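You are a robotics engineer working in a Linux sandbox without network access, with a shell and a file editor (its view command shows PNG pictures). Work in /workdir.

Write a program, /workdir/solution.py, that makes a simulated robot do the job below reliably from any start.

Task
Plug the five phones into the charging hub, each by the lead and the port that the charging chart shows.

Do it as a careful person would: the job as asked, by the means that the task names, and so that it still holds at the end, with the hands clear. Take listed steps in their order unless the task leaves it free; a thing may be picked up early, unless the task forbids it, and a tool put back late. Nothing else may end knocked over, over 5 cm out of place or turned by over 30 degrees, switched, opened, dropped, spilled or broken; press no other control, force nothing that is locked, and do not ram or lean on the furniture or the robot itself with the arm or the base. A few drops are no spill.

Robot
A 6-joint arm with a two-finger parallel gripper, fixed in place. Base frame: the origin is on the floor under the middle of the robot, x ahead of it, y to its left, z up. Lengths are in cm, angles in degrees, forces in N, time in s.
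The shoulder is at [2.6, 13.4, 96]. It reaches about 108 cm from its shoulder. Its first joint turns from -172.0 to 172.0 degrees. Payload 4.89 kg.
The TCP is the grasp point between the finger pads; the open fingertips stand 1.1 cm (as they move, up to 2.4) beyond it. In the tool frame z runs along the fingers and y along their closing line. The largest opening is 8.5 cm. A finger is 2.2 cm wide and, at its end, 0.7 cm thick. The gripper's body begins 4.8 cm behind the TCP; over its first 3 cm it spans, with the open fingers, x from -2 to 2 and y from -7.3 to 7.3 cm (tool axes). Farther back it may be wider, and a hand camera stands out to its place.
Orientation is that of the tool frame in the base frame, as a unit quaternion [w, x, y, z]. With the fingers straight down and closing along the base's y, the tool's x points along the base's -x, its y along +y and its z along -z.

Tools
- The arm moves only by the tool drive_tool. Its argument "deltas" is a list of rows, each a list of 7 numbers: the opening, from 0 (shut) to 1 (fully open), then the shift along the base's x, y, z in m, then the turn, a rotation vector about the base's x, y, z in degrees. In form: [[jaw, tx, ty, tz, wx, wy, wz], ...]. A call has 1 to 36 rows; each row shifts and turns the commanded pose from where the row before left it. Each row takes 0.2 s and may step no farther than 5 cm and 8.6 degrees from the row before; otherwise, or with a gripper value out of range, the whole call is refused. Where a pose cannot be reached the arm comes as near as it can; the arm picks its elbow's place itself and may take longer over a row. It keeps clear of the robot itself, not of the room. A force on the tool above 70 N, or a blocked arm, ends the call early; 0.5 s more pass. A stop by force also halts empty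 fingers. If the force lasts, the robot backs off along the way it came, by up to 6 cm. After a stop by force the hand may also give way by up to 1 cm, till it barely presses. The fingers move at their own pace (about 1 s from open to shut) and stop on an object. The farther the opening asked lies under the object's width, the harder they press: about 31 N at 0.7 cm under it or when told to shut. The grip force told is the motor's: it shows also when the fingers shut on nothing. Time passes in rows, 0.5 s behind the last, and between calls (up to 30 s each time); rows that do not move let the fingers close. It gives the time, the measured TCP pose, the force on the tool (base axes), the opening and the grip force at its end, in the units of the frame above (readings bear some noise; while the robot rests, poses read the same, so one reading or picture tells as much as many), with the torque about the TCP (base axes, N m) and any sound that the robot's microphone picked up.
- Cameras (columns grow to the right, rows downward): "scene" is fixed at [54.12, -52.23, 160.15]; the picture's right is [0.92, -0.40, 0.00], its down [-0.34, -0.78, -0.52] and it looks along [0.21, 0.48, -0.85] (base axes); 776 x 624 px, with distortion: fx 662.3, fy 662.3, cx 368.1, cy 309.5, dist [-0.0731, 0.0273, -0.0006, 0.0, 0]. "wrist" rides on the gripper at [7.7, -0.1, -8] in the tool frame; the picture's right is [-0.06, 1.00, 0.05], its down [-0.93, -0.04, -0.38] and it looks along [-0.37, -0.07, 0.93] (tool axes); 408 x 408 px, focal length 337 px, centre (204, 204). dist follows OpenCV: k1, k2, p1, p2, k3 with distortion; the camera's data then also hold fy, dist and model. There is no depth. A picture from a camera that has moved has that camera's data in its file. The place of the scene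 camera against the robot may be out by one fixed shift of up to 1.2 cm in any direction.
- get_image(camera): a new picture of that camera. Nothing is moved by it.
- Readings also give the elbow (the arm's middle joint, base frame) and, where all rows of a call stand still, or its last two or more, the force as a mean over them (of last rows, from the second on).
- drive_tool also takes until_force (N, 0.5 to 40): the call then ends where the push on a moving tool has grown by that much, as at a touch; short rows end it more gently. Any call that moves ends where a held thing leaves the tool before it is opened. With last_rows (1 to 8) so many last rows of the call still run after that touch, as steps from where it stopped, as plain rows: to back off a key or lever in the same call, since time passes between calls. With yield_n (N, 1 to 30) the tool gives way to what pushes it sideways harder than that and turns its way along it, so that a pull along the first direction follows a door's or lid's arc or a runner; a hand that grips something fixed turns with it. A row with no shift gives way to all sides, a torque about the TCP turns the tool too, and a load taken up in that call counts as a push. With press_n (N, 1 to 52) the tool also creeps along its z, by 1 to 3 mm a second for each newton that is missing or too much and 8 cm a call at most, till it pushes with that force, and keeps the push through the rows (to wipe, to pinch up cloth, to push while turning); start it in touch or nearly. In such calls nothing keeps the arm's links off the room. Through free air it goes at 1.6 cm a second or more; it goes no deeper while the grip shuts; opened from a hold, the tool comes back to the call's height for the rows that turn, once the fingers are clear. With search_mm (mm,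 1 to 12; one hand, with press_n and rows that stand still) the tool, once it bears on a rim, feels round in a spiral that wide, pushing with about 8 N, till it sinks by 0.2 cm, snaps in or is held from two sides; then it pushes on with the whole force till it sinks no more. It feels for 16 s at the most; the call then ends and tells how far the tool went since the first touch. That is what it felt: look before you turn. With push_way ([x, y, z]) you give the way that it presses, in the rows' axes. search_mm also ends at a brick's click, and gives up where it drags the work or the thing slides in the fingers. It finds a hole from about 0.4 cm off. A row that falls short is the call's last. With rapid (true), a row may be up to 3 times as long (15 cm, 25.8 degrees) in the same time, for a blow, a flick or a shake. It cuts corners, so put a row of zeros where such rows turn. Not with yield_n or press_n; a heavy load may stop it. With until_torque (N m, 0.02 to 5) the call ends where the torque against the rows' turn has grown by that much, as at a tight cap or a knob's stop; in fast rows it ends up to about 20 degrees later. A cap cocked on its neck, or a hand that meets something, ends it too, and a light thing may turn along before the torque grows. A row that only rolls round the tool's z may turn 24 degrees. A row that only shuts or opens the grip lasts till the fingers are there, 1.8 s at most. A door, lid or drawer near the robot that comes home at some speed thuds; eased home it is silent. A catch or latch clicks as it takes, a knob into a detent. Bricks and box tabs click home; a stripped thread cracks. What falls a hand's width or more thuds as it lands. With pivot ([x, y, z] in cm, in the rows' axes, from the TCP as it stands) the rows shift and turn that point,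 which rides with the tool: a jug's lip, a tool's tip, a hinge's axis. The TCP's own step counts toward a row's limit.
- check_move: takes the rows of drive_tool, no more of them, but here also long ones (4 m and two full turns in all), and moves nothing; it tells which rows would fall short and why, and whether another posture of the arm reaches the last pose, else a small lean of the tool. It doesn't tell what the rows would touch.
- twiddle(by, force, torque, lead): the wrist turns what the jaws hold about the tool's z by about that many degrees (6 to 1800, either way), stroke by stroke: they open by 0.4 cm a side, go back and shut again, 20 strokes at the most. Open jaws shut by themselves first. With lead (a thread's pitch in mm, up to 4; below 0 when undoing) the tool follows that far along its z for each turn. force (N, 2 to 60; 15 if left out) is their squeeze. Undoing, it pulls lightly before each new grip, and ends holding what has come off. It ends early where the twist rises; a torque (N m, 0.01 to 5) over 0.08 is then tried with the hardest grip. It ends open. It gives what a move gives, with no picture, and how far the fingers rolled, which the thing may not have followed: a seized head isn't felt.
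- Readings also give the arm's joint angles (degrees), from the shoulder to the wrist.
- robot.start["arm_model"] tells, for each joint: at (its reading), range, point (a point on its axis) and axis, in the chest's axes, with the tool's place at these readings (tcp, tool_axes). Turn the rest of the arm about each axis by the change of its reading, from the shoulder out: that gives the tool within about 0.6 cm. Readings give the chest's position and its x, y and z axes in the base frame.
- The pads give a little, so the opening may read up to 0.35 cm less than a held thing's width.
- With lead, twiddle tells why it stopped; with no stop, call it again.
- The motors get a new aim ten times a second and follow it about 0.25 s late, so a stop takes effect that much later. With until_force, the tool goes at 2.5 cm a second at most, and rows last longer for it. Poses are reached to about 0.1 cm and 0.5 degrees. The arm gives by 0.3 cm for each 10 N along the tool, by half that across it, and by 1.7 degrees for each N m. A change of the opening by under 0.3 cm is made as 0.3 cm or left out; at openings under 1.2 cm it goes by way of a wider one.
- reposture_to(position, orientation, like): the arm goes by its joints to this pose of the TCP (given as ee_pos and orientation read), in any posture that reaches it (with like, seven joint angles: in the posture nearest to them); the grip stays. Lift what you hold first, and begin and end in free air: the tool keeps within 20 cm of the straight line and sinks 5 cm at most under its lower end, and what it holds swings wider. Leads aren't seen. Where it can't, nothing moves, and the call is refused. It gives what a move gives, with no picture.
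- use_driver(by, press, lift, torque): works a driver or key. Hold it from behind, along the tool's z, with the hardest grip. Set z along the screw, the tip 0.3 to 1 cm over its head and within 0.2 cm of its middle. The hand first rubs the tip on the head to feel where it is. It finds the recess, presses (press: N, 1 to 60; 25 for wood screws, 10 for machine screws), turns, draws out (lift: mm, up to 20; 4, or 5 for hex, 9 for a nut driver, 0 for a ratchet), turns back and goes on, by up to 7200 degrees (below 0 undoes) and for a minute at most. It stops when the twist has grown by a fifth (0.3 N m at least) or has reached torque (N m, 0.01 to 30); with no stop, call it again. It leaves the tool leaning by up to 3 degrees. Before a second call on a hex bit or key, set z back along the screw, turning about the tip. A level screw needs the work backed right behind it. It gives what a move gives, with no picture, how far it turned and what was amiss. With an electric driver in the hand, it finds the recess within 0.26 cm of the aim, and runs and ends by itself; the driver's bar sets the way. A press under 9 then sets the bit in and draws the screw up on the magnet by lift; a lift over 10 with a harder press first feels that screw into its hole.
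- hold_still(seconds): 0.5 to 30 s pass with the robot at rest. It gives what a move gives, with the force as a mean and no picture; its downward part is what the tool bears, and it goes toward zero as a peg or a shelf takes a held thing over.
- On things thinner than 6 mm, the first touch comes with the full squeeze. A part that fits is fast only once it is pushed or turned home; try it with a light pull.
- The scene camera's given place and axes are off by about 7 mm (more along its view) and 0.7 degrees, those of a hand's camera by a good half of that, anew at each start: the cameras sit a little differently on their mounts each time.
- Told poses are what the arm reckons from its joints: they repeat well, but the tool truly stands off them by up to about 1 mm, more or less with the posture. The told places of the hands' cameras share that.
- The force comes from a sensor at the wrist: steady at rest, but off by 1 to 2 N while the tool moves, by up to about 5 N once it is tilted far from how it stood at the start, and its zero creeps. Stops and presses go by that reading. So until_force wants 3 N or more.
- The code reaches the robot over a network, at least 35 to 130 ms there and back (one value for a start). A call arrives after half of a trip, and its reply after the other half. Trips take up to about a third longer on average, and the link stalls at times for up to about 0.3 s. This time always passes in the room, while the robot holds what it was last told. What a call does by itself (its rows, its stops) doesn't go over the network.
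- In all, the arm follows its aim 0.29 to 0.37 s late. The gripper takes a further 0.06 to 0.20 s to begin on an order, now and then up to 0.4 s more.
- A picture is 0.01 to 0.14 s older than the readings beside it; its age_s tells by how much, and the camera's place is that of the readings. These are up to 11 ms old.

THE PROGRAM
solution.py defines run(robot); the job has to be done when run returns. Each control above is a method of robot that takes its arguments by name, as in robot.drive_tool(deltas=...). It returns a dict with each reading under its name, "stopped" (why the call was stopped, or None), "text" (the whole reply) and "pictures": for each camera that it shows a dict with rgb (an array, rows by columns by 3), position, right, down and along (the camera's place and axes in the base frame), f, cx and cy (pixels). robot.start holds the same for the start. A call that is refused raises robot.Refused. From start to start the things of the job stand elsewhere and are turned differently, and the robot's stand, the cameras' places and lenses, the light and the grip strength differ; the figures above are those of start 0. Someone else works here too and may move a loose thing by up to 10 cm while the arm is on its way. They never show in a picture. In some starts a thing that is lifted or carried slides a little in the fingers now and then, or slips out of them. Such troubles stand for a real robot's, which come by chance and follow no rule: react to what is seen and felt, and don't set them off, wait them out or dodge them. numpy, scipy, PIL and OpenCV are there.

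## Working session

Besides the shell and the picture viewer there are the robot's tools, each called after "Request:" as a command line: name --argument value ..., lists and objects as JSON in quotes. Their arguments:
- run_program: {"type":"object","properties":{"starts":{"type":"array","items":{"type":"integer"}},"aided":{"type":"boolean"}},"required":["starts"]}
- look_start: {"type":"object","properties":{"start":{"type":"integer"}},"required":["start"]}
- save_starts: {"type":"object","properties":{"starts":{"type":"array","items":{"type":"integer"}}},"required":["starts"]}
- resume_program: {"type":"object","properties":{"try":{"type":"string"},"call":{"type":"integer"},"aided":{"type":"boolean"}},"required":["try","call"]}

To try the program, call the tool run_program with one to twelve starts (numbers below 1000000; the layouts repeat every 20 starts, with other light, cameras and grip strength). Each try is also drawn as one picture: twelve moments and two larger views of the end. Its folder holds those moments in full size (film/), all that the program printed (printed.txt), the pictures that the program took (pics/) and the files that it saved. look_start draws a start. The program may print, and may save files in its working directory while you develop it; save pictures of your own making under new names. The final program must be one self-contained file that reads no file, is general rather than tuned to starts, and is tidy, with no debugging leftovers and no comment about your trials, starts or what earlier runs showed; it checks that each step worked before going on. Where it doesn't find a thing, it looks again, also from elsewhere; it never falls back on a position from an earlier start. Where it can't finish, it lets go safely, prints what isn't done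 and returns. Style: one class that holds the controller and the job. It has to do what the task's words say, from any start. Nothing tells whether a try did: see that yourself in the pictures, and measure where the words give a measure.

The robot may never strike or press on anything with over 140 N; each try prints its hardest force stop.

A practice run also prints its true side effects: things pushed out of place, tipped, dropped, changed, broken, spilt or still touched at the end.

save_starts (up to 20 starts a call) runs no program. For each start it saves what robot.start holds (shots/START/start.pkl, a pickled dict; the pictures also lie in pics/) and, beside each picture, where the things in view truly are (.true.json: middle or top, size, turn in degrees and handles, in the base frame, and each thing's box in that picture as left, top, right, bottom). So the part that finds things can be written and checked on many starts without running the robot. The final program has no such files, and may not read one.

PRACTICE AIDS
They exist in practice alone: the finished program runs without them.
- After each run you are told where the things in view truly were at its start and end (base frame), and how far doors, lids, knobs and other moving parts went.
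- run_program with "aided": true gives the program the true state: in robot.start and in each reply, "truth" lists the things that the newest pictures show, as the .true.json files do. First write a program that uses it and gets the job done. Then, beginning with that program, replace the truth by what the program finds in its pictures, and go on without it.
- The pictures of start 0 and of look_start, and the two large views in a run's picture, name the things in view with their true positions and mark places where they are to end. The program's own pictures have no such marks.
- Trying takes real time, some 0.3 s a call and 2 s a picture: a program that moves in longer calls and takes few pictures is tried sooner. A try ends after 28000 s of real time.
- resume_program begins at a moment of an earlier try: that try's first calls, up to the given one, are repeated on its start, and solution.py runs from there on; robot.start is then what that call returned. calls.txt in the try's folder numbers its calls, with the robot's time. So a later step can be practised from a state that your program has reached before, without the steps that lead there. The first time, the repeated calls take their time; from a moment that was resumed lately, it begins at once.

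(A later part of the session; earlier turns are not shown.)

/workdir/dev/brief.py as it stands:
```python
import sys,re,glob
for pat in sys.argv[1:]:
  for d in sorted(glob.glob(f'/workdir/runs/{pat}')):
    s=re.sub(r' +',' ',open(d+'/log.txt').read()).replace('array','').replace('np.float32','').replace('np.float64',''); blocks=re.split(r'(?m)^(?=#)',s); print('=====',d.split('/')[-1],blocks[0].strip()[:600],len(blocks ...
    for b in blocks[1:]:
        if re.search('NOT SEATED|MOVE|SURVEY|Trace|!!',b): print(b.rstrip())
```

```bash
cd /workdir && python3 dev/brief.py '013_start2' '013_start3' '013_start16' | cut -c1-260
```

```text
===== 013_start2 t 67.4 origin [ 83.36 -11.15 77.37] yaw 0.70 sides [7, -14, 3, 23, 0, -32, -3, 14, -7, -23] 18
#4 t=273 call=258 small orange plug side 13.3 depth 11.3 yaw 15
 fit z 0.39 [13.58 -3.44 2.58] sup 0.90 (([ 0.13, 0.04, -0.07]), 180, 90) | shift -0.20 skew 0 pitch 0 open 2.05 cost 0.0 
 take True w 1.33 F 35.3 tips 0.09 dtable 0.02
 !! held 91.0 [ 0.03 0.02 -2.08] 90 to home [-1.47 -0.02 3.32]
 8 [-1.31 -0.04 0.06] [-0.1, 0.3, 0.0] None w 1.33
 7 [-0.36 -0.05 -0.02] [0.9, -0.6, -0.5] None w 1.33
 13 [ 0.03 -0.07 -0. ] [-0.9, 0.2, -0.4] snap w 1.33
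 !! after 91.0 [ 0.03 0.02 -2.09] 89 to home [-0.17 -0.04 0.02]
#10 t=741 call=605 wide black plug side 11.2 depth 9.8 yaw -15
 fit z 0.41 [-11.18 -0.52 0.34] sup 0.78 (([ 0.02, -0.02, -0.05]), 0, 90) | shift -0.20 skew 0 pitch 0 open 2.50 cost 2.0 SWEEP
 take True w 1.72 F 34.9 tips 0.11 dtable -0.01
 held -89.0 [ 0.4 0.1 -2.06] 90 to home [-1.42 0.08 3.53]
 8 [-1.6 -0. -0.02] [0.2, 0.0, -0.2] None w 1.68
 7 [-0.67 -0.03 -0.01] [0.7, -0.1, -0.4] None w 1.68
 22 [-0.2 -0.06 -0.04] [-0.6, -0.4, -1.1] snap w 1.68
 after -89.0 [ 0.39 0.01 -1.99] 90 to home [-0.03 -0.03 0.03]
 MOVE False 690 [82.02, -25.19, 79.81] [-3.2, -0.7, -0.5] None row 8: the force on the tool changed by as much as was asked; th
 port moved [0. 0. 0.]
 !!CHECK h0 0.02/0.00 p0 0.32/0.43 h1 0.02/0.04 p1 0.06/0.16 h2 -0.04/-0.02 p2 -0.08/0.18 h3 0.03/0.03 p3 None/7.01 h4 0.00/-0.03 p4 0.03/0.17
#11 t=859 call=717 small black plug side 13.4 depth 8.7 yaw 15
 fit z 0.40 [17.76 4.56 18.64] sup 0.47 (([-0.38, 0.07, -0.57]), 10, 107) | shift -0.20 skew 0 pitch 0 open 2.05 cost 0.0 
 take True w 1.4 F 34.5 tips 0.11 dtable 0.02
 MOVE True 746 [71.07, 2.23, 101.14] [-0.3, -0.1, -0.1] pop 
 !! held -91.0 [ 0.53 0.02 -1.65] 108 to home [-1.2 0.02 3.71]
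 8 [-1.52 0.01 0.26] [0.3, -0.5, 1.3] None w 1.33
 7 [-1.02 0. 0.37] [-0.8, 0.6, 2.2] None w 1.33
 19 3 [6.92 0.15 1.61] [0.7, 0.5, 0.2] None w 1.33
 !! after -92.0 [ 0.56 0.03 -1.59] 103 to home [7.1 0.12 2.11]
 !! held -92.0 [ 0.57 0.01 -1.64] 102 to home [-1.2 0.02 2.01]
 8 [-1.35 -0.05 0.04] [-0.1, -0.1, 0.1] None w 1.33
 7 [ 0.16 -0.02 0.17] [-1.8, -0.1, 2.2] None w 1.33
 13 [ 0.84 -0.05 0.45] [-0.9, 0.9, 1.8] None w 1.33
 !! after -90.0 [ 0.61 0.05 -1.62] 107 to home [ 1.2 -0.01 1.41]
 !! held -90.0 [ 0.55 0.04 -1.67] 107 to home [-1.1 -0.08 1.31]
 8 [-1.41 0.03 0.44] [-0.7, 0.3, 0.2] None w 1.33
 7 [-1.05 0.02 0.52] [-4.7, 0.2, 3.1] None w 1.33
 !! after -91.0 [ 0.51 0. -1.59] 107 to home [-0.8 0.02 0.71]
 MOVE False 778 [74.21, 2.73, 77.7] [-0.2, -0.2, 0.7] None row 3: the force on the tool changed by as much as was asked; th
 NOT SEATED
 MOVE False 823 [81.35, 11.87, 79.73] [-0.7, -0.4, 0.1] None row 6: the force on the tool changed by as much as was asked; th
 !!CHECK h0 -0.00/0.00 p0 0.04/0.13 h1 0.02/0.04 p1 0.09/0.16 h2 -0.03/-0.02 p2 -0.08/0.18 h3 0.02/0.03 h4 0.01/-0.03 p4 0.05/0.17
#12 t=1003 call=841 small black plug side 15.7 depth 11.3 yaw 60
 port moved [0. 0. 0.]
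 fit z 0.17 [62.78 12.59 2.48] sup 0.55 (([ 0.02, 0.2 , -0.48]), 7, 90) | shift -0.20 skew 0 pitch 0 open 2.05 cost 1.6 SWEEP
 MOVE False 875 [71.8, 4.53, 76.32] [-0.1, -0.4, 0.1] None row 3: the force on the tool changed by as much as was asked; th
 take False w 2.07 F 0.1 tips 0.77 dtable 0.00
 NOT SEATED
#13 t=1051 call=894 small black plug side 16.0 depth 11.5 yaw 60
 port moved [0. 0. 0.]
 fit z 0.13 [60.08 1.45 2.55] sup 0.67 (([ 0.04, 0.16, -0.52]), 0, 90) | shift -0.20 skew 0 pitch 0 open 2.05 cost 4.2 SHALLOW SWEEP
 take False w 2.11 F 1.4 tips 0.61 dtable 0.00
 NOT SEATED
#14 t=1098 call=947 small black plug side 16.4 depth 11.5 yaw 68
 port moved [0. 0. 0.]
 fit z 0.13 [62.64 2.03 0.06] sup 0.63 (([ 0.08, 0.14, -0.52]), -1, 90) | shift -1.70 skew 0 pitch 0 open 2.05 cost 5.6 LOOSE SWEEP
 MOVE False 982 [70.82, 3.7, 76.33] [0.4, 0.1, 1.0] None row 3: the force on the tool changed by as much as was asked; th
 take False w 2.07 F 0.1 tips 0.78 dtable 0.00
 NOT SEATED
#15 t=1146 call=1001 small black plug side 16.9 depth 12.0 yaw 68
 port moved [0. 0. 0.]
 fit z -0.01 [64.32 1.74 2.52] sup 0.57 (([ 0.05, 0.1 , -0.66]), 1, 90) | shift 0.00 skew 0 pitch 0 open 2.05 cost 3.4 SWEEP
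 take False w 0.0 F 28.1 tips 0.34 dtable 0.00
 NOT SEATED
#16 t=1198 call=1056 small black plug side 18.1 depth 14.2 yaw 75
 port moved [0. 0. 0.]
 fit z 0.09 [75.05 2.8 2.37] sup 0.72 (([ 0.11, 0.11, -0.46]), 1, 90) | shift 0.00 skew 0 pitch 0 open 2.05 cost 0.4 
 take True w 1.4 F 35.3 tips 0.11 dtable 0.00
 held -89.0 [-0.26 -0.02 -2.07] 90 to home [-1.6 0.03 3.31]
 8 [-1.4 0.05 0.23] [-2.0, 0.2, 4.5] None w 1.36
 7 [-0.74 0.04 0.44] [-3.4, 1.6, 3.7] None w 1.36
 19 3 [7.35 0.11 1.49] [0.1, -0.4, 0.5] None w 1.36
 after -90.0 [-0.2 0.05 -2.01] 90 to home [7.2 0.12 1.61]
 held -90.0 [-0.27 -0.01 -1.99] 90 to home [-1.7 -0.07 1.61]
 8 [-1.43 -0.08 0.04] [0.2, 0.0, 0.2] None w 1.36
 7 [-0.09 -0.02 0.22] [-0.7, 0.5, 2.2] None w 1.33
 13 [ 0.48 -0.02 0.48] [-0.1, -0.2, 1.0] None w 1.33
 after -90.0 [-0.22 0.03 -2.05] 90 to home [0.3 0.01 1.01]
 held -90.0 [-0.24 0.06 -2.05] 90 to home [-1.6 0.03 0.91]
 8 [-1.41 -0.01 0.51] [-0.2, -0.5, 0.5] None w 1.33
 7 [-0.83 -0.03 0.62] [-4.7, -0.5, 4.2] None w 1.33
 after -89.0 [-0.22 0.06 -1.99] 90 to home [-1. 0.02 0.41]
 MOVE False 1126 [74.22, 2.66, 77.1] [-0.2, -0.1, 0.7] None row 6: the force on the tool changed by as much as was asked; th
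 NOT SEATED
 SURVEY? 17 small black plug (([73.2 , 3.19, 73.7 ]), (0.85)) ([73.3, 3.0, 74.8], 104, [73.6, 76.1])
#17 t=1316 call=1144 small black plug side 14.5 depth 9.9 yaw -8
 port moved [0. 0. 0.]
 fit z 1.21 [-12.5 17.7 -5.59] sup 0.45 (([-0.03, -0.03, -0.44]), 20, 104) | shift -0.20 skew 0 pitch 0 open 2.05 cost 0.0 
 take True w 1.36 F 35.3 tips 0.12 dtable 0.00
 !! held -111.0 [ 0.14 0.05 -0.82] 104 to home [-1.4 0.03 4.51]
 8 [-1.39 0.03 0.56] [0.1, -0.4, 1.0] None w 1.36
 7 [-1.02 -0.08 0.57] [-3.2, 0.4, 5.2] None w 1.36
 !! after -111.0 [ 0.2 -0. -0.81] 104 to home [-1. -0.08 1.21]
 !! held -111.0 [ 0.18 -0.03 -0.84] 104 to home [-1.3 -0.08 1.11]
 8 [-1.4 -0.06 0.02] [-0.7, -0.7, 5.2] None w 1.36
 7 [-0.79 -0.1 0.22] [-0.5, -0.6, 3.4] None w 1.33
 19 3 [ 7.27 -0.11 1.26] [0.4, -0.2, -0.1] None w 0.82
 !! after 168.0 [ 0.22 0.05 -1.13] 99 to home [ 7.2 -0.08 2.01]
 MOVE False 1206 [74.18, 2.45, 77.23] [0.4, 0.2, 1.2] None row 7: the force on the tool changed by as much as was asked; th
 NOT SEATED
 SURVEY? 18 small black plug (([73.95, 2.59, 73.7 ]), (0.56)) ([73.7, 2.6, 75.2], 100, [74.1, 76.2])
#18 t=1423 call=1224 small black plug side 13.9 depth 9.2 yaw -98
 port moved [0. 0. 0.]
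 NOT SEATED
 SURVEY? 19 small black plug (([82.5 , -2.96, 73.7 ]), (0.57)) ([73.7, 2.6, 75.2], 100, [74.1, 76.2])
 SURVEY? 20 small black plug (([48.33, 9.87, 73.7 ]), (0.61)) ([73.7, 2.6, 75.2], 100, [74.1, 76.2])
 SURVEY? 21 small black plug (([73.91, 2.51, 73.7 ]), (0.56)) ([73.7, 2.6, 75.2], 100, [74.1, 76.2])
 SURVEY? 22 small black plug (([ 76.72, -60.71, 73.7 ]), (0.72)) ([73.7, 2.6, 75.2], 100, [74.1, 76.2])
===== 013_start3 t 66.2 origin [71.62 5.75 76.52] yaw 4.66 sides [7, -14, 4, 23, 0, -32, -4, 14, -7, -23] 19
#5 t=363 call=318 wide grey plug side -16.8 depth 8.7 yaw -60
 fit z 0.29 [-63.18 -1.93 0.49] sup 0.95 (([ 0.03, -0.01, -0.16]), 0, 90) | shift -0.20 skew 0 pitch 0 open 2.50 cost 0.0 
 take True w 1.68 F 42.3 tips 0.08 dtable -0.02
 held -86.0 [ 0.26 0.02 -2.12] 90 to home [-1.66 -0.02 3.59]
 8 [-1.64 -0.02 -0.01] [-0.3, -0.2, 0.7] None w 1.68
 7 [-0.87 0.01 0.03] [-0.1, -0.1, 2.2] None w 1.68
 28 3 [ 0.17 -0. 0.22] [-2.3, -0.4, 0.5] None w 1.68
 45 3 [ 0.29 -0.02 0.19] [-5.9, 0.1, 3.2] None w 1.68
 after -85.0 [ 0.12 -0.02 -2.05] 85 to home [-0.26 -0.03 0.19]
 !! held -85.0 [ 0.2 0. -2.04] 83 to home [-2.06 0.02 0.09]
 8 [-1.57 -0.05 -0.01] [0.0, -0.4, 0.1] None w 1.68
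 7 [-0.85 0.01 -0.06] [-0.9, -0.4, -0.1] None w 1.68
 28 3 [ 0.25 -0.01 -0.31] [-2.2, -0.5, -0.2] snap w 1.68
 after -85.0 [ 0.14 -0.03 -2.08] 88 to home [-0.06 -0.05 0.09]
#8 t=606 call=493 wide orange plug side 27.3 depth 6.9 yaw 52
 fit z 0.43 [53.68 -1.32 -0.06] sup 0.89 (([-0.06, 0.04, -0.01]), 0, 89) | shift -0.20 skew 0 pitch 0 open 2.50 cost 0.0 
 take True w 1.68 F 43.1 tips 0.11 dtable -0.02
 held -85.0 [ 0.3 -0.01 -2.02] 89 to home [-1.62 -0.03 3.69]
 8 [-1.64 -0.04 -0.02] [0.1, -0.1, 0.2] None w 1.68
 7 [-0.9 -0.07 0.04] [-0.1, 0.8, 1.1] None w 1.68
 28 3 [-0.07 0.06 0.34] [-2.2, -2.1, -0.6] None w 1.68
 45 3 [0.28 0.05 0.37] [-6.7, 0.1, 3.7] None w 1.68
 !! after -87.0 [ 0.19 -0.01 -2.07] 78 to home [-0.41 0.07 0.39]
 !! held -88.0 [ 0.19 -0.06 -2.11] 80 to home [-2.32 0.02 0.29]
 8 [-1.59 -0.05 -0.04] [-0.2, 0.2, 0.0] None w 1.68
 7 [-0.85 0.04 -0.02] [-0.9, 0.3, 0.0] None w 1.68
 28 3 [-0.85 0.01 -0.34] [-7.7, -2.5, 0.7] None w 1.68
 after -85.0 [ 0.22 -0.02 -2.08] 96 to home [-0.92 0.01 0.09]
 held -85.0 [ 0.21 0.03 -2.07] 96 to home [-1.42 0.05 0.19]
 8 [-1.35 0.04 0.04] [0.1, -0.3, 0.8] None w 1.68
 7 [-0.77 -0.01 0.11] [1.1, 0.6, 1.6] None w 1.68
 22 [-0.55 0. 0.13] [-1.4, 0.4, 2.6] None w 1.68
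 28 3 [ 0.28 -0.02 0.44] [0.6, -0.7, -0.5] snap w 1.68
 after -86.0 [ 0.22 -0.02 -2.05] 87 to home [-0.12 -0.05 0.09]
#9 t=740 call=566 small orange plug side 19.2 depth 4.7 yaw 45
 fit z 0.45 [47.01 -4.76 0.28] sup 0.88 (([0.07, 0.11, 0.09]), 179, 90) | shift -0.20 skew 0 pitch 0 open 2.05 cost 0.0 
 take True w 1.27 F 42.5 tips 0.09 dtable 0.05
 !! held 95.0 [-0.03 0.04 -2.12] 90 to home [-1.58 0.12 3.29]
 8 [-1.39 0.09 0.02] [0.2, 0.5, 0.9] None w 1.27
 7 [-0.43 -0.01 0.04] [0.1, -0.1, 0.0] None w 1.27
 13 [ 0.04 -0.03 0.05] [-1.0, 0.4, -0.4] snap w 1.27
 !! after 95.0 [ 0.06 0.02 -2.17] 90 to home [-0.09 -0. -0.01]
#10 t=821 call=619 small green plug side 2.0 depth 2.4 yaw 0
 fit z 0.41 [-4.79 8.6 -0.6 ] sup 0.82 (([0.11, 0.09, 0.1 ]), -1, 90) | shift -4.16 skew 1 pitch 0 open 1.25 cost 6.1 LOOSE SWEEP
 take True w 0.23 F 42.9 tips 0.10 dtable 0.01
 NOT SEATED
#11 t=869 call=668 small green plug side 2.3 depth 6.6 yaw 8
 fit z 0.44 [ 3.97 -5.81 1.07] sup 0.88 (([0.16, 0.08, 0.04]), 0, 88) | shift -0.55 skew 0 pitch 0 open 2.05 cost 0.3 
 take True w 1.33 F 42.7 tips 0.09 dtable -0.05
 held -85.0 [ 0.39 -0.06 -2.05] 89 to home [-1.51 0.02 3.28]
 8 [-1.35 0.05 0.01] [-0.1, 0.4, 0.5] None w 1.33
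 7 [-0.58 0.08 0.01] [-1.2, 0.1, -0.3] None w 1.27
 19 3 [0.03 0.03 0.07] [-1.9, 0.3, -1.1] snap w 1.33
 after -85.0 [ 0.51 -0. -2.08] 86 to home [-0.1 0. 0.08]
 port moved [0. 0. 0.]
 !!CHECK h0 0.08/-0.02 p0 0.11/0.19 h1 0.20/0.16 p1 0.09/0.10 h2 0.05/0.06 p2 None/4.07 h3 0.11/0.03 p3 0.10/0.14 h4 0.21/0.12 p4 0.08/0.09
 SURVEY? 12 small grey plug (([ 69.66, -26.36, 72.9 ]), (0.75)) ([68.8, -26.5, 76.8], 90, [76.4, 77.2])
#12 t=975 call=762 small grey plug side -31.9 depth 4.4 yaw 8
 NOT SEATED
 SURVEY? 13 small grey plug (([ 69.81, -26.36, 72.9 ]), (0.78)) ([68.8, -26.5, 76.8], 90, [76.4, 77.2])
#13 t=995 call=789 small grey plug side -31.9 depth 4.3 yaw 8
 port moved [0. 0. 0.]
 NOT SEATED
 SURVEY? 14 small grey plug (([ 69.81, -26.36, 72.9 ]), (0.76)) ([68.8, -26.5, 76.8], 90, [76.4, 77.2])
#14 t=1021 call=825 small grey plug side -31.9 depth 4.3 yaw 8
 port moved [0. 0. 0.]
 NOT SEATED
 SURVEY? 15 small grey plug (([ 69.81, -26.36, 72.9 ]), (0.78)) ([68.8, -26.5, 76.8], 90, [76.4, 77.2])
#15 t=1047 call=861 small grey plug side -31.9 depth 4.3 yaw 8
 port moved [0. 0. 0.]
 MOVE False 872 [74.33, -24.24, 84.82] [-1.7, -0.7, -0.4] None 
 NOT SEATED
 SURVEY? 16 small grey plug (([ 69.81, -26.36, 72.9 ]), (0.8)) ([68.8, -26.5, 76.8], 90, [76.4, 77.2])
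#16 t=1073 call=897 small grey plug side -31.9 depth 4.3 yaw 8
 port moved [0. 0. 0.]
 NOT SEATED
 SURVEY? 17 small grey plug (([ 69.81, -26.36, 72.9 ]), (0.8)) ([68.8, -26.5, 76.8], 90, [76.4, 77.2])
#17 t=1100 call=933 small grey plug side -31.9 depth 4.3 yaw 8
 port moved [0. 0. 0.]
 NOT SEATED
 SURVEY? 18 small grey plug (([ 69.81, -26.36, 72.9 ]), (0.76)) ([68.8, -26.5, 76.8], 90, [76.4, 77.2])
#18 t=1126 call=969 small grey plug side -31.9 depth 4.3 yaw 8
 port moved [0. 0. 0.]
 MOVE False 983 [72.47, -16.91, 85.27] [-0.6, -0.9, 0.2] None 
 NOT SEATED
 SURVEY? 19 small grey plug (([ 69.81, -26.36, 72.9 ]), (0.81)) ([68.8, -26.5, 76.8], 90, [76.4, 77.2])
#19 t=1152 call=1005 small grey plug side -31.9 depth 4.3 yaw 8
 port moved [0. 0. 0.]
 NOT SEATED
 SURVEY? 20 small grey plug (([ 69.81, -26.36, 72.9 ]), (0.78)) ([68.8, -26.5, 76.8], 90, [76.4, 77.2])
 SURVEY? 21 small grey plug (([68.13, 5.71, 72.9 ]), (0.78)) ([68.8, -26.5, 76.8], 90, [76.4, 77.2])
 SURVEY? 22 small grey plug (([ 68.95, -27.24, 72.9 ]), (0.77)) ([68.8, -26.5, 76.8], 90, [76.4, 77.2])
 SURVEY? 23 small grey plug None ([68.8, -26.5, 76.8], 90, [76.4, 77.2])
===== 013_start16 t 68.8 origin [ 72.13 -12.18 77.36] yaw -0.48 sides [7, -14, 4, 23, 0, -32, -4, 14, -7, -23] 18
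#10 t=760 call=591 small orange plug side 17.4 depth 13.2 yaw 75
 fit z 0.45 [74.82 -0.77 -8.23] sup 0.89 (([0.09, 0.18, 0.02]), 180, 90) | shift -0.20 skew 0 pitch 0 open 2.05 cost 0.0 
 take False w 1.53 F 31.6 tips 0.11 dtable 0.00
 NOT SEATED
#11 t=806 call=635 small orange plug side 17.8 depth 14.0 yaw 75
 fit z 0.70 [76.59 0.23 -8.19] sup 0.82 (([0.17, 0.33, 0.07]), 162, 90) | shift -0.20 skew 0 pitch 0 open 2.05 cost 2.5 SHALLOW
 take False w 0.8 F 31.6 tips 0.48 dtable 0.00
 NOT SEATED
#12 t=849 call=676 small orange plug side 17.8 depth 14.0 yaw 75
 port moved [0. 0. 0.]
 fit z 0.78 [76.61 -0.23 -0.02] sup 0.73 (([0.17, 0.34, 0.15]), 162, 90) | shift -0.20 skew 0 pitch 0 open 2.05 cost 4.0 
 take False w 0.8 F 31.0 tips 0.13 dtable -0.01
 NOT SEATED
#13 t=901 call=729 small orange plug side 17.8 depth 14.0 yaw 75
 port moved [0. 0. 0.]
 fit z 0.75 [76.8 2.02 -0.86] sup 0.75 (([0.19, 0.37, 0.11]), 162, 90) | shift -1.70 skew 0 pitch 0 open 2.05 cost 4.0 LOOSE
 take False w 0.8 F 32.0 tips 0.08 dtable 0.01
 NOT SEATED
#14 t=950 call=779 small orange plug side 17.8 depth 13.8 yaw 75
 port moved [0. 0. 0.]
 fit z 0.77 [76.78 1.18 -7.53] sup 0.82 (([0.13, 0.31, 0.14]), 179, 90) | shift 1.10 skew 0 pitch 0 open 2.05 cost 4.0 LOOSE
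 take False w 0.8 F 31.6 tips 0.10 dtable 0.00
 NOT SEATED
#15 t=1000 call=829 small orange plug side 17.8 depth 13.8 yaw 75
 port moved [0. 0. 0.]
 fit z 0.76 [76.56 0.96 -7.57] sup 0.81 (([0.14, 0.31, 0.13]), 178, 90) | shift -3.47 skew -5 pitch 0 open 1.25 cost 4.3 LOOSE
 take True w 0.52 F 29.4 tips 0.08 dtable 0.03
 NOT SEATED
#16 t=1055 call=882 small orange plug side 20.2 depth 13.4 yaw 75
 port moved [0. 0. 0.]
 fit z 0.82 [76.92 0.33 -2.96] sup 0.76 (([0.09, 0.37, 0.22]), 91, 89) | shift -0.20 skew 0 pitch 0 open 2.05 cost 0.0 
 take False w 0.8 F 32.1 tips 0.08 dtable -0.02
 NOT SEATED
#17 t=1108 call=935 small orange plug side 20.1 depth 13.4 yaw 75
 port moved [0. 0. 0.]
 fit z 0.73 [77.92 2.22 3.35] sup 0.75 (([0.12, 0.35, 0.11]), 91, 90) | shift -0.20 skew 0 pitch 0 open 2.05 cost 2.5 SHALLOW
 take False w 0.8 F 31.9 tips 0.40 dtable 0.00
 NOT SEATED
#18 t=1157 call=986 small orange plug side 20.1 depth 13.4 yaw 75
 port moved [0. 0. 0.]
 fit z 0.79 [78.18 -1.19 0.28] sup 0.77 (([0.1 , 0.36, 0.17]), 90, 90) | shift -0.20 skew 0 pitch 0 open 2.05 cost 4.0 
 take False w 0.8 F 31.9 tips 0.12 dtable -0.02
 NOT SEATED
```

```bash
cd /workdir && python3 dev/brief.py '013_start10' '013_start8' '013_start11' '013_start5' | grep -v 'port moved \[0. 0. 0.\]' | cut -c1-200
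```

```text
===== 013_start10 t 61.9 origin [73.71 -2.22 78.13] yaw 0.39 sides [7, -15, 4, 23, 0, -31, -4, 14, -7, -23] 19
#5 t=342 call=307 small black plug side -20.3 depth 6.5 yaw -8
 fit z 0.31 [-4.55 -2.74 0.36] sup 0.89 (([ 0.19, 0.06, -0.07]), 0, 90) | shift -0.20 skew 0 pitch 0 open 2.05 cost 1.6 SHALLOW
 take True w 1.21 F 36.8 tips 0.41 dtable 0.00
 held -90.0 [ 0.02 -0.11 -2.38] 90 to home [-1.55 -0.08 3.27]
 8 [-1.39 0.01 -0.01] [0.1, -0.2, -0.3] None w 1.21
 7 [-1.16 -0.01 0. ] [0.0, 0.4, -0.9] None w 0.0
 19 3 [ 0.43 -0.21 0.08] [-7.3, 2.6, -0.7] None w 0.0
 45 3 [ 0.41 -0.52 0. ] [-10.5, 1.3, 3.4] None w 0.0
 !! after 125.0 [-3.13 1.91 -6.31] 89 to home [-2.94 1.53 -3.83]
 NOT SEATED
#6 t=448 call=365 small black plug side 16.1 depth 4.0 yaw 38
 fit z 0.31 [35.3 -0.1 -2. ] sup 0.92 (([ 0.19, 0.22, -0.07]), -180, 89) | shift -0.20 skew 0 pitch 0 open 2.05 cost 0.0 
 take True w 1.21 F 36.8 tips 0.10 dtable 0.00
 !! held 90.0 [-0. -0.05 -2.12] 89 to home [-1.55 -0.08 3.57]
 8 [-1.37 -0. -0.02] [0.3, 0.1, -0.8] None w 1.21
 7 [-0.24 0.01 0. ] [1.0, -0.1, -0.4] None w 1.21
 13 [ 0.12 -0.01 -0.02] [-0.6, 0.2, -1.3] snap w 1.21
 !! after 90.0 [-0. -0.09 -2.13] 88 to home [-0.05 -0.09 -0.03]
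#7 t=514 call=422 wide black plug side -9.9 depth 13.6 yaw -22
 fit z 0.36 [-23.59 -2.4 -0.98] sup 0.89 (([ 0.03, 0.09, -0.12]), -180, 90) | shift -0.20 skew 0 pitch 0 open 2.50 cost 1.5 SHALLOW
 take True w 1.72 F 37.0 tips 0.41 dtable 0.00
 !! held 90.0 [ 0.18 -0.1 -2.38] 90 to home [-1.76 -0.16 3.28]
 8 [-1.71 -0.07 -0.01] [0.6, 0.0, -1.0] None w 1.68
 7 [-0.53 0.02 0. ] [0.8, -0.4, -0.8] None w 1.68
 22 [ 0.06 -0. 0.04] [-0.4, 0.0, -1.6] snap w 1.68
 !! after 90.0 [ 0.13 -0.07 -2.42] 89 to home [-0.06 -0.07 -0.02]
#8 t=585 call=476 wide red plug side -12.4 depth 3.8 yaw -15
 fit z 0.77 [-12.3 -7.61 -2.84] sup 0.86 (([ 0.09, 0.09, -0.11]), 2, 82) | shift -0.20 skew 0 pitch 5 open 2.50 cost 0.2 
 take False w 1.87 F 36.2 tips 0.20 dtable -0.02
 NOT SEATED
#9 t=623 call=518 wide red plug side -12.4 depth 3.8 yaw -15
 fit z 0.78 [-12.49 -7.46 -3.38] sup 0.78 (([ 0.1 , 0.07, -0.12]), 3, 81) | shift -0.20 skew 0 pitch 5 open 2.50 cost 2.8 SHALLOW
 take True w 1.76 F 36.5 tips 0.51 dtable 0.00
 !! held -90.0 [ 0.1 -0.03 -2.19] 81 to home [-1.79 -0.06 3.46]
 8 [-1.7 -0.05 -0.03] [0.5, 0.4, -0.9] None w 1.72
 7 [-0.75 0.04 0.03] [-0.1, 0.4, -0.9] None w 1.72
 22 [-0.53 0.05 0.19] [0.8, 0.2, 1.7] None w 1.72
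 28 3 [-0.12 -0.1 0.49] [-1.1, -0.5, -0.8] None w 1.72
 !! after -88.0 [ 0.07 -0.1 -2.21] 73 to home [-0.59 -0.17 0.56]
 !! held -88.0 [ 0.08 -0.11 -2.21] 73 to home [-2.09 -0.16 0.56]
 8 [-1.62 -0.02 -0.02] [-0.2, -0.2, -1.0] None w 1.72
 7 [-0.74 -0.01 -0.15] [0.9, -0.1, -3.8] None w 1.72
 22 [-0.52 0. -0.17] [-3.1, 0.5, -3.7] None w 1.72
 28 3 [-0.52 0.01 -0.19] [-2.9, 0.5, 0.0] None w 1.72
 45 3 [ 0.08 -0. 0.22] [-3.3, 0.0, 0.9] None w 1.68
 !! after -88.0 [-0.09 -0.05 -2.21] 68 to home [-0.59 -0.07 0.76]
 !! held -88.0 [-0.02 -0.06 -2.27] 68 to home [-2.19 -0.06 0.66]
 8 [-1.66 -0.02 -0.05] [0.3, 0.4, -0.9] None w 1.68
 7 [-0.66 -0.01 -0.06] [-0.6, 0.2, -1.8] None w 1.68
 22 [-0.63 -0.01 -0.07] [-3.2, 0.1, -1.6] None w 1.68
 28 3 [-0.68 -0.05 -0.39] [-7.1, -1.8, -0.5] None w 1.68
 !! after -90.0 [-0. -0.05 -2.19] 78 to home [-0.89 -0.07 -0.64]
 MOVE False 581 [64.83, 4.8, 77.06] [0.3, 1.6, 0.9] None row 10: the force on the tool changed by as much as was asked; t
 NOT SEATED
 SURVEY? 10 wide red plug (([67.13, 4.88, 74.45]), (0.67)) ([66.7, 4.8, 75.6], 49, [73.6, 77.6])
#10 t=767 call=598 wide grey plug side -25.7 depth 8.1 yaw 15
 fit z 0.43 [11.75 0.46 3.97] sup 0.96 (([ 0.14, 0.11, -0.07]), 0, 90) | shift -0.20 skew 0 pitch 0 open 2.50 cost 0.0 
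 take True w 1.68 F 36.8 tips 0.07 dtable 0.03
 held -90.0 [ 0.14 -0.03 -2.07] 90 to home [-1.73 -0.06 3.57]
 8 [-1.59 -0.02 0.02] [0.4, -0.1, -1.0] None w 1.68
 7 [-0.75 -0.03 0.04] [0.7, 0.2, 1.2] None w 1.68
 22 [0.1 0.02 0.03] [-2.6, 1.0, 1.5] snap w 1.68
 after -90.0 [ 0.14 -0.08 -2.08] 89 to home [-0.03 -0.07 -0.03]
 SURVEY? 11 wide red plug (([67.13, 4.88, 74.48]), (0.68)) ([66.7, 4.8, 75.6], 49, [73.6, 77.6])
#11 t=846 call=654 small orange plug side 1.5 depth 9.3 yaw 8
 fit z 0.34 [ 5.07 -1.09 -3.08] sup 0.85 (([ 0.22, 0.12, -0.03]), 0, 90) | shift -0.20 skew 0 pitch 0 open 2.05 cost 1.6 SWEEP
 take True w 1.21 F 36.4 tips 0.08 dtable 0.02
 held -90.0 [-0.04 -0.06 -2.16] 90 to home [-1.58 0.04 3.6 ]
 8 [-1.34 0.11 0.01] [0.4, 0.8, -1.6] None w 1.21
 7 [-0.26 0.08 0.03] [0.2, 0.1, -1.4] None w 1.21
 13 [0.21 0.02 0.05] [-0.6, 0.7, -1.2] snap w 1.21
 after -90.0 [-0.08 -0.08 -2.15] 90 to home [-0.08 -0.07 -0. ]
 SURVEY? 12 wide red plug (([54.68, -9.67, 74.5 ]), (0.72)) ([63.2, -14.2, 75.2], 67, [73.6, 76.9])
#12 t=926 call=711 small red plug side -12.9 depth 12.7 yaw -8
 fit z 0.31 [-3.16 -0.08 -2.68] sup 0.70 (([ 0.22, 0.1 , -0.04]), 0, 90) | shift 0.00 skew 0 pitch 0 open 2.05 cost 2.5 SWEEP
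 take True w 1.21 F 36.7 tips 0.38 dtable 0.00
 held -90.0 [-0.25 -0.08 -2.47] 90 to home [-1.64 -0.07 3.2 ]
 8 [-1.43 0.01 -0.07] [0.7, -0.1, -1.5] None w 1.21
 7 [-0.28 0.03 0.03] [0.4, 0.2, -1.8] None w 1.21
 13 [0.14 0.04 0.04] [-0.6, 0.0, -2.2] snap w 1.21
 after -90.0 [-0.27 -0.1 -2.44] 90 to home [-0.14 -0.08 0. ]
 SURVEY? 13 wide red plug (([ 63.68, -13.57, 74.5 ]), (0.76)) ([63.4, -13.8, 75.4], 52, [73.6, 77.2])
#13 t=990 call=770 wide red plug side -11.3 depth 10.4 yaw -68
 fit z 1.23 [-60.19 -27.92 -2.7 ] sup 0.57 (([ 0.08, 0.16, -0.22]), -4, 52) | shift -0.20 skew 0 pitch 0 open 2.50 cost 3.6 SWEEP
 take False w 0.0 F 29.1 tips 0.56 dtable 0.00
 NOT SEATED
 SURVEY? 14 wide red plug (([ 59.33, -10.72, 74.5 ]), (0.65)) ([61.1, -13.4, 75.0], 62, [73.6, 76.5])
#14 t=1040 call=824 wide red plug side -8.4 depth 14.5 yaw 38
 NOT SEATED
 SURVEY? 15 wide red plug (([ 60.53, -11.77, 74.5 ]), (0.65)) ([61.1, -13.4, 75.0], 62, [73.6, 76.5])
#15 t=1064 call=860 wide red plug side -9.5 depth 13.4 yaw 128
 NOT SEATED
 SURVEY? 16 wide red plug (([ 60.23, -11.17, 74.5 ]), (0.66)) ([61.1, -13.4, 75.0], 62, [73.6, 76.5])
#16 t=1089 call=896 wide red plug side -8.9 depth 13.7 yaw 128
 NOT SEATED
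 SURVEY? 17 wide red plug (([ 59.33, -10.72, 74.5 ]), (0.67)) ([61.1, -13.4, 75.0], 62, [73.6, 76.5])
#17 t=1114 call=932 wide red plug side -8.4 depth 14.5 yaw 38
 NOT SEATED
 MOVE False 955 [63.52, -38.72, 101.21] [0.8, 0.0, -1.0] None 
 SURVEY? 18 wide red plug (([ 60.08, -11.17, 74.5 ]), (0.66)) ([61.1, -13.4, 75.0], 62, [73.6, 76.5])
#18 t=1139 call=968 wide red plug side -8.9 depth 13.8 yaw 128
 NOT SEATED
 SURVEY? 19 wide red plug (([ 60.23, -11.17, 74.5 ]), (0.66)) ([61.1, -13.4, 75.0], 62, [73.6, 76.5])
#19 t=1164 call=1004 wide red plug side -8.9 depth 13.7 yaw 128
 NOT SEATED
 SURVEY? 20 wide red plug (([ 60.53, -11.77, 74.5 ]), (0.65)) ([61.1, -13.4, 75.0], 62, [73.6, 76.5])
 SURVEY? 21 wide red plug (([ 59.65, -10.61, 74.5 ]), (0.64)) ([61.1, -13.4, 75.0], 62, [73.6, 76.5])
 SURVEY? 23 wide red plug (([ 61.17, -14.25, 74.5 ]), (0.74)) ([61.1, -13.4, 75.0], 62, [73.6, 76.5])
===== 013_start8 t 67.9 origin [74.43 -5.8 77.69] yaw -1.70 sides [7, -14, 3, 23, 0, -32, -3, 14, -7, -23] 16
#2 t=144 call=142 small orange plug side 16.0 depth 11.9 yaw 38
 fit z 0.79 [41.66 6.29 5.21] sup 0.76 (([0.23, 0.21, 0.04]), -178, 90) | shift -0.20 skew 0 pitch 0 open 2.05 cost 0.0 
 take False w 0.79 F 34.7 tips 0.07 dtable 0.07
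 NOT SEATED
#3 t=188 call=186 small orange plug side 16.0 depth 11.9 yaw 38
 fit z 0.60 [42.46 3.49 9.02] sup 0.81 (([0.31, 0.24, 0.02]), -180, 90) | shift -0.20 skew 0 pitch 0 open 2.05 cost 2.5 SHALLOW
 take False w 0.79 F 34.5 tips 0.38 dtable 0.00
 NOT SEATED
#4 t=227 call=225 small orange plug side 16.2 depth 11.9 yaw 45
 fit z 0.64 [42.65 2.83 3.56] sup 0.83 (([0.22, 0.29, 0.06]), 180, 90) | shift -0.20 skew 0 pitch 0 open 2.05 cost 4.0 
 take False w 0.79 F 34.6 tips 0.09 dtable -0.02
 NOT SEATED
#5 t=278 call=278 small orange plug side 16.2 depth 11.9 yaw 45
 fit z 0.63 [43.55 3.42 9.95] sup 0.83 (([0.22, 0.26, 0.03]), -179, 90) | shift -1.70 skew 0 pitch 0 open 2.05 cost 4.0 LOOSE
 take False w 0.79 F 34.7 tips 0.11 dtable 0.00
 NOT SEATED
#6 t=330 call=330 small orange plug side 16.2 depth 11.8 yaw 45
 fit z 0.67 [44.18 2.17 11.49] sup 0.79 (([0.22, 0.25, 0.07]), -179, 90) | shift 1.10 skew 0 pitch 0 open 2.05 cost 4.0 LOOSE
 take False w 0.79 F 34.9 tips 0.11 dtable -0.01
 NOT SEATED
#9 t=521 call=492 wide green plug side 17.6 depth 8.3 yaw 0
 fit z 0.45 [-0.75 -2. -4.06] sup 0.79 (([0.07, 0. , 0.04]), 0, 90) | shift -0.20 skew 0 pitch 0 open 2.50 cost 1.7 SWEEP
 MOVE False 517 [66.42, 12.12, 76.65] [-0.2, -0.4, 0.2] None row 3: the force on the tool changed by as much as was asked; th
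 take False w 2.49 F 0.0 tips 0.76 dtable 0.00
 NOT SEATED
#10 t=563 call=535 wide green plug side 18.3 depth 8.1 yaw 0
 fit z 0.44 [ 1.26 -1.58 -3.59] sup 0.88 (([0.01, 0.04, 0.03]), 0, 90) | shift -0.20 skew 0 pitch 0 open 2.50 cost 4.0 SHALLOW SWEEP
 take True w 1.67 F 34.6 tips 0.41 dtable 0.00
 MOVE True 566 [63.41, -1.93, 83.36] [0.0, 0.2, -0.1] thud 
 held -92.0 [ 0.22 0.05 -2.43] 90 to home [-1.56 0.11 3.2 ]
 8 [-1.62 -0.02 -0.05] [0.0, -0.2, 0.2] None w 1.67
 7 [-0.66 -0. -0.03] [-0.6, -0.2, -0.8] None w 1.67
 22 [ 0.03 -0.02 -0.02] [-3.1, -1.7, 0.4] snap w 1.67
 after -92.0 [ 0.2 -0.01 -2.34] 90 to home [ 0.04 -0.04 0. ]
#12 t=720 call=648 wide black plug side -11.1 depth 10.3 yaw -52
 fit z 0.35 [-53.27 -3.08 2.31] sup 0.90 (([-0.04, -0. , -0.04]), -179, 90) | shift -0.20 skew 0 pitch 0 open 2.50 cost 0.0 
 take True w 1.67 F 34.8 tips 0.10 dtable -0.03
 !! held 88.0 [ 0.22 0.06 -2.03] 90 to home [-1.56 0.11 3.61]
 8 [-1.63 0.08 -0.07] [-0.2, 0.3, -0.2] None w 1.67
 7 [-0.94 -0.02 -0.02] [-0.7, 0.7, 1.1] None w 1.67
 28 3 [-0.11 0.01 0.29] [-1.4, -0.7, 0.2] None w 1.67
 45 3 [ 0.2 -0.08 0.4 ] [-3.2, 1.3, 3.6] None w 1.72
 !! after 88.0 [ 0.19 -0.01 -2.07] 77 to home [-0.35 -0.06 0.41]
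 !! held 88.0 [ 0.19 0.05 -2.17] 79 to home [-2.16 -0.01 0.31]
 8 [-1.62 0. -0.03] [-0.3, 0.0, -0.6] None w 1.67
 7 [-0.93 -0.01 -0.09] [-1.1, 0.3, 0.0] None w 1.67
 28 3 [ 0.25 -0.05 -0.31] [-2.4, 1.1, 0.4] snap w 1.67
 !! after 88.0 [ 0.22 0. -2.17] 87 to home [ 0.05 -0.04 0.01]
#16 t=1061 call=878 small orange plug side 18.7 depth 17.4 yaw 105
 fit z 0.45 [107.13 -5.48 -1.39] sup 0.88 (([0.03, 0.1 , 0.14]), 179, 90) | shift -0.20 skew 0 pitch 0 open 2.05 cost 0.0 
 take True w 1.28 F 35.1 tips 0.11 dtable -0.02
 !! held 89.0 [ 0.03 0.01 -2.16] 90 to home [-1.49 -0.01 3.37]
 8 [-1.38 0. 0.11] [-0.8, 0.7, 0.2] None w 1.28
 7 [-0.41 0.01 -0.02] [-1.2, 0.2, 0.0] None w 1.28
 13 [ 0.06 -0.03 -0.01] [-1.7, 0.6, -0.3] snap w 1.28
 !! after 88.0 [ 0.04 0.07 -2.15] 89 to home [-0.09 0.04 -0.03]
 CHECK h0 0.06/-0.04 p0 0.00/0.06 h1 0.02/-0.04 p1 0.04/0.08 h2 -0.02/-0.04 p2 0.02/0.05 h3 0.03/-0.05 p3 0.07/0.11 h4 0.06/-0.05 p4 0.00/0.09
===== 013_start11 t 65.7 origin [84.28 -0.54 77.31] yaw 0.77 sides [7, -14, 3, 23, 0, -32, -3, 14, -7, -23]
 SURVEY? 1 wide orange plug (([73.52, 26.39, 73.66]), (1.14)) ([84.1, 31.3, 73.6], 90, [73.1, 74.0])
 SURVEY? 1 small orange plug (([83.57, 31.34, 73.66]), (1.13)) ([73.6, 26.6, 73.5], 90, [73.1, 73.9]) 13
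#1 t=77 call=89 small red plug side -7.6 depth 5.8 yaw 15
 fit z 0.43 [15.92 -2.68 -4.71] sup 0.87 (([0.04, 0.07, 0.04]), 0, 90) | shift -0.20 skew 0 pitch 0 open 2.05 cost 0.0 
 take True w 1.33 F 34.1 tips 0.12 dtable 0.03
 held -89.0 [ 0.17 -0.03 -2.18] 93 to home [-1.49 -0.01 3.18]
 8 [-1.41 0. -0.05] [0.3, 0.1, 0.4] None w 1.33
 7 [-0.43 -0.05 -0.05] [1.0, 1.1, 0.1] None w 1.33
 13 [-0. -0.03 -0.05] [-0.9, 0.7, -1.1] snap w 1.33
 after -89.0 [ 0.19 -0.02 -2.11] 92 to home [-0.09 -0.03 -0.02]
 SURVEY? 2 wide orange plug (([73.52, 26.39, 73.69]), (1.13)) ([84.1, 31.3, 73.6], 90, [73.1, 74.0])
 SURVEY? 2 small orange plug (([83.57, 31.19, 73.69]), (1.11)) ([73.6, 26.6, 73.5], 90, [73.1, 73.9])
#2 t=133 call=143 wide red plug side -1.2 depth 7.0 yaw 8
 fit z 0.48 [ 8.92 -4.22 -3.34] sup 0.91 (([-0.08, 0.04, 0.02]), 0, 90) | shift -0.20 skew 0 pitch 0 open 2.50 cost 0.0 
 take True w 1.68 F 33.9 tips 0.10 dtable -0.03
 held -89.0 [ 0.21 0.03 -1.96] 90 to home [-1.62 -0.02 3.69]
 8 [-1.64 -0.06 -0.01] [0.1, -0.1, -0.1] None w 1.68
 7 [-0.49 -0. 0.02] [2.0, 0.5, -0.3] None w 1.68
 22 [0.01 0.01 0. ] [-0.1, -0.2, -0.5] snap w 1.68
 after -89.0 [ 0.13 0.04 -1.96] 90 to home [-0.01 0.06 0.09]
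 SURVEY? 3 wide orange plug (([73.52, 26.39, 73.66]), (1.14)) ([84.1, 31.3, 73.6], 90, [73.1, 74.0])
 SURVEY? 3 small orange plug (([83.57, 31.34, 73.66]), (1.13)) ([73.6, 26.6, 73.5], 90, [73.1, 73.9])
#3 t=210 call=200 wide green plug side 21.3 depth 5.8 yaw -8
 fit z 0.49 [-6.26 -2. -2.25] sup 0.91 (([-0.02, 0.01, 0. ]), 1, 90) | shift -0.20 skew 0 pitch 0 open 2.50 cost 0.0 
 take True w 1.68 F 33.9 tips 0.09 dtable 0.01
 held -89.0 [ 0.21 0.05 -2.05] 90 to home [-1.57 -0.02 3.59]
 8 [-1.58 -0.1 0. ] [0.3, -0.2, -0.4] None w 1.68
 7 [-0.92 -0.01 0.01] [0.3, 0.2, 0.0] None w 1.68
 28 3 [0.19 0.06 0.13] [-1.2, 0.2, -0.1] snap w 1.68
 after -90.0 [ 0.11 -0. -1.98] 86 to home [-0.06 0.06 0.19]
 SURVEY? 4 wide orange plug (([73.52, 26.39, 73.67]), (1.14)) ([84.1, 31.3, 73.6], 90, [73.1, 74.0])
 SURVEY? 4 small orange plug (([83.57, 31.19, 73.67]), (1.1)) ([73.6, 26.6, 73.5], 90, [73.1, 73.9])
#4 t=285 call=253 small green plug side 16.3 depth 9.7 yaw 68
 fit z 0.41 [67.04 -0.77 -6.23] sup 0.90 (([-0.03, 0.1 , 0.03]), 0, 90) | shift -0.20 skew 0 pitch 0 open 2.05 cost 0.0 
 take True w 1.33 F 33.8 tips 0.12 dtable 0.02
 held -89.0 [ 0.1 -0. -2.2] 93 to home [-1.5 0.04 3.21]
 8 [-1.38 0.04 -0.02] [-0.1, 1.2, -0.8] None w 1.33
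 7 [-0.37 -0.02 -0.02] [1.3, -0.4, -1.4] None w 1.33
 13 [0.01 0.03 0.02] [-1.3, 0.2, -0.3] snap w 1.33
 after -89.0 [ 0.11 -0.02 -2.15] 92 to home [-0.1 0.02 0.01]
 SURVEY? 5 wide orange plug (([73.52, 26.39, 73.69]), (1.13)) ([84.1, 31.3, 73.6], 90, [73.1, 74.0])
 SURVEY? 5 small orange plug (([83.57, 31.19, 73.69]), (1.1)) ([73.6, 26.6, 73.5], 90, [73.1, 73.9])
#5 t=361 call=308 small grey plug side -39.7 depth 0.9 yaw 8
 fit z 0.21 [ 9.74 -0.08 3.83] sup 0.95 (([ 0.14, 0.08, -0.15]), 0, 90) | shift -0.20 skew 0 pitch 10 open 2.05 cost 0.5 
 take True w 1.33 F 33.3 tips 0.24 dtable 0.01
 held -89.0 [-0.05 0.02 -2.35] 90 to home [-1.55 0.14 3.1 ]
 8 [-1.37 0.11 -0.05] [0.1, 0.5, 0.2] None w 1.33
 7 [-0.37 -0.02 0.06] [-0.1, -0.7, -1.0] None w 1.33
 13 [0.06 0.01 0.05] [-0.5, 0.3, -0.1] snap w 1.33
 after -89.0 [-0.03 0. -2.25] 90 to home [-0.15 0.02 0.1 ]
 SURVEY? 6 wide orange plug (([73.52, 26.39, 73.7 ]), (1.14)) ([84.1, 31.3, 73.6], 90, [73.1, 74.0])
 SURVEY? 6 small orange plug (([83.57, 31.19, 73.7 ]), (1.12)) ([73.6, 26.6, 73.5], 90, [73.1, 73.9])
#6 t=425 call=366 wide black plug side -14.8 depth 11.4 yaw -60
 fit z 0.47 [-64.19 2.61 -1.48] sup 0.79 (([-0.06, 0.03, -0.09]), -1, 87) | shift -0.20 skew 0 pitch 0 open 2.50 cost 0.6 
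 take True w 1.72 F 33.8 tips 0.11 dtable 0.18
 held -90.0 [ 0.27 0.03 -2.14] 87 to home [-1.55 0.07 3.78]
 8 [-1.69 0.04 0. ] [0.2, 0.1, -0.3] None w 1.72
 7 [-0.92 0.01 -0.03] [0.4, 0.1, -0.1] None w 1.68
 28 3 [ 0.09 -0.01 0.23] [-2.3, -0.5, 1.8] snap w 1.68
 after -89.0 [ 0.32 0.06 -2.19] 87 to home [0.05 0.05 0.08]
 SURVEY? 7 wide orange plug (([73.52, 26.39, 73.88]), (1.12)) ([84.1, 31.3, 73.6], 90, [73.1, 74.0])
 SURVEY? 7 small orange plug (([83.57, 31.34, 73.88]), (1.14)) ([73.6, 26.6, 73.5], 90, [73.1, 73.9])
#7 t=494 call=421 small black plug side -16.8 depth 13.2 yaw -60
 fit z 0.28 [-61.55 1.24 -0.92] sup 0.88 (([ 0. , -0.16, 0.01]), -1, 88) | shift -0.20 skew 0 pitch 0 open 2.05 cost 0.0 
 take True w 1.33 F 33.8 tips 0.10 dtable -0.20
 held -90.0 [ 0.12 0.01 -2.09] 89 to home [-1.5 0.02 3.29]
 8 [-1.42 0.01 -0.06] [0.6, 0.1, -0.3] None w 1.33
 7 [-0.77 0.01 0.04] [1.2, -0.4, 1.3] None w 1.33
 19 3 [ 0.12 -0.01 0.13] [-1.5, 0.8, 2.1] snap w 1.33
 after -89.0 [ 0.13 -0.01 -2.06] 85 to home [-0.1 0.01 0.19]
 SURVEY? 8 wide orange plug (([73.67, 26.54, 73.68]), (1.13)) ([84.1, 31.3, 73.6], 90, [73.1, 74.0])
 SURVEY? 8 small orange plug (([83.57, 31.19, 73.68]), (1.1)) ([73.6, 26.6, 73.5], 90, [73.1, 73.9])
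#8 t=580 call=477 wide grey plug side -27.7 depth 6.6 yaw -22
 fit z 0.34 [-25.08 -2.95 -3.41] sup 0.91 (([-0.05, -0.04, -0.13]), 0, 90) | shift -0.20 skew 0 pitch 0 open 2.50 cost 0.0 
 take True w 1.68 F 33.9 tips 0.09 dtable -0.01
 held -89.0 [ 0.18 0.03 -2.12] 93 to home [-1.7 -0.02 3.58]
 8 [-1.68 -0.05 0.01] [1.0, -0.1, -0.2] None w 1.68
 7 [-0.63 -0.02 -0.03] [1.4, 0.0, 0.1] None w 1.68
 22 [ 0.02 -0. 0.02] [-2.2, 2.2, -0.5] snap w 1.68
 after -89.0 [ 0.19 0.05 -2.08] 92 to home [ 0.01 0.06 -0.02]
 SURVEY? 9 wide orange plug (([73.52, 26.39, 73.67]), (1.14)) ([84.1, 31.3, 73.6], 90, [73.1, 74.0])
 SURVEY? 9 small orange plug (([83.57, 31.34, 73.67]), (1.1)) ([73.6, 26.6, 73.5], 90, [73.1, 73.9])
#9 t=656 call=528 small orange plug side 31.9 depth 0.2 yaw -90
 fit z 0.49 [-76.13 4.58 -2.04] sup 0.82 (([10.35, 4.68, 0.11]), 3, 90) | shift -0.20 skew 0 pitch 0 open 2.05 cost 0.0 
 take False w 1.68 F 33.8 tips 0.13 dtable 0.01
 NOT SEATED
 SURVEY? 10 wide orange plug (([73.67, 26.39, 73.68]), (1.14)) ([83.9, 31.2, 73.6], 90, [73.1, 74.0])
 SURVEY? 10 small orange plug (([83.57, 31.19, 73.68]), (1.18)) ([73.6, 26.5, 73.5], 90, [73.1, 73.9])
#10 t=701 call=574 small orange plug side 31.7 depth 0.2 yaw -82
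 fit z 0.51 [-76.52 4.19 -2.11] sup 0.82 (([10.14, 4.64, 0.14]), 2, 90) | shift -0.20 skew 0 pitch 0 open 2.05 cost 2.5 SHALLOW
 take False w 1.68 F 33.9 tips 0.44 dtable 0.00
 NOT SEATED
 SURVEY? 11 wide orange plug (([73.67, 26.39, 73.68]), (1.15)) ([83.8, 31.1, 73.6], 90, [73.1, 74.0])
 SURVEY? 11 small orange plug (([83.42, 31.19, 73.68]), (1.2)) ([73.6, 26.5, 73.5], 90, [73.1, 73.9])
#11 t=742 call=617 small orange plug side 31.7 depth 0.4 yaw -82
 fit z 0.50 [-75.82 -0.45 -1.67] sup 0.82 (([10.02, 4.59, 0.13]), 3, 90) | shift -0.20 skew 0 pitch 0 open 2.05 cost 4.0 
 take False w 1.68 F 34.1 tips 0.10 dtable 0.02
 NOT SEATED
#13 t=873 call=727 small orange plug side 22.0 depth 9.2 yaw 60
 fit z 0.41 [56.41 -1.98 -4.71] sup 0.91 (([0.05, 0.12, 0.03]), 179, 90) | shift -0.20 skew 0 pitch 0 open 2.05 cost 1.5 SWEEP
 take True w 1.33 F 33.7 tips 0.11 dtable 0.02
 !! held 91.0 [ 0.05 -0.02 -2.1 ] 92 to home [-1.42 -0.04 3.19]
 8 [-1.33 -0.03 -0.16] [0.4, 0.3, 0.0] None w 1.33
 7 [-0.45 -0.01 -0.03] [0.1, 1.0, -1.0] None w 1.33
 13 [-0.02 0.03 -0.01] [-0.9, 1.1, -0.9] snap w 1.33
 !! after 91.0 [ 0.08 0.02 -2.13] 91 to home [-0.12 0.05 -0.01]
 CHECK h0 0.06/0.02 p0 0.11/0.09 h1 0.10/0.06 p1 0.13/0.10 h2 0.01/-0.01 p2 -0.06/0.15 h3 0.06/-0.05 p3 0.13/0.10 h4 0.11/0.00 p4 0.06/0.12
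===== 013_start5 t 64.4 origin [86.8 0.99 77.48] yaw -3.20 sides [7, -15, 3, 23, 0, -31, -3, 14, -7, -23] 12
#5 t=353 call=311 wide black plug side -17.2 depth 9.1 yaw -15
 fit z 0.33 [-13.22 -2.9 -1.36] sup 0.81 (([-0.01, 0.06, -0.17]), 0, 90) | shift -3.41 skew 0 pitch 0 open 1.25 cost 4.3 LOOSE
 take True w 0.28 F 37.9 tips 0.10 dtable -0.01
 NOT SEATED
#7 t=468 call=413 small orange plug side 17.1 depth 1.0 yaw 30
 fit z 0.42 [30.04 0.13 3.46] sup 0.85 (([0.07, 0.1 , 0.01]), 0, 90) | shift -3.26 skew 5 pitch 0 open 1.25 cost 4.3 LOOSE
 take True w 0.28 F 37.9 tips 0.10 dtable 0.03
 NOT SEATED
#10 t=677 call=573 small grey plug side -32.7 depth 22.4 yaw 0
 fit z 0.38 [-4.35 -0.87 4.76] sup 0.90 (([ 0.11, 0.11, -0.02]), 0, 90) | shift -0.20 skew 0 pitch 0 open 2.05 cost 0.0 
 take True w 1.2 F 38.2 tips 0.11 dtable 0.00
 held -93.0 [ 0.13 -0.1 -2.13] 90 to home [-1.46 -0.03 3.57]
 8 [-1.4 0.03 0.02] [-0.3, -0.4, 0.2] None w 1.2
 7 [-0.26 -0.02 0.05] [-0.3, -0.4, -0.4] None w 1.2
 13 [ 0.16 -0.06 0.05] [-1.2, -0.2, 0.2] snap w 1.2
 after -93.0 [ 0.11 -0.08 -2.11] 90 to home [ 0.05 -0.15 0.07]
 SURVEY? 11 wide grey plug (([ 74.06, -19. , 73.85]), (1.09)) ([73.1, -19.3, 73.8], 90, [73.3, 74.2])
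```

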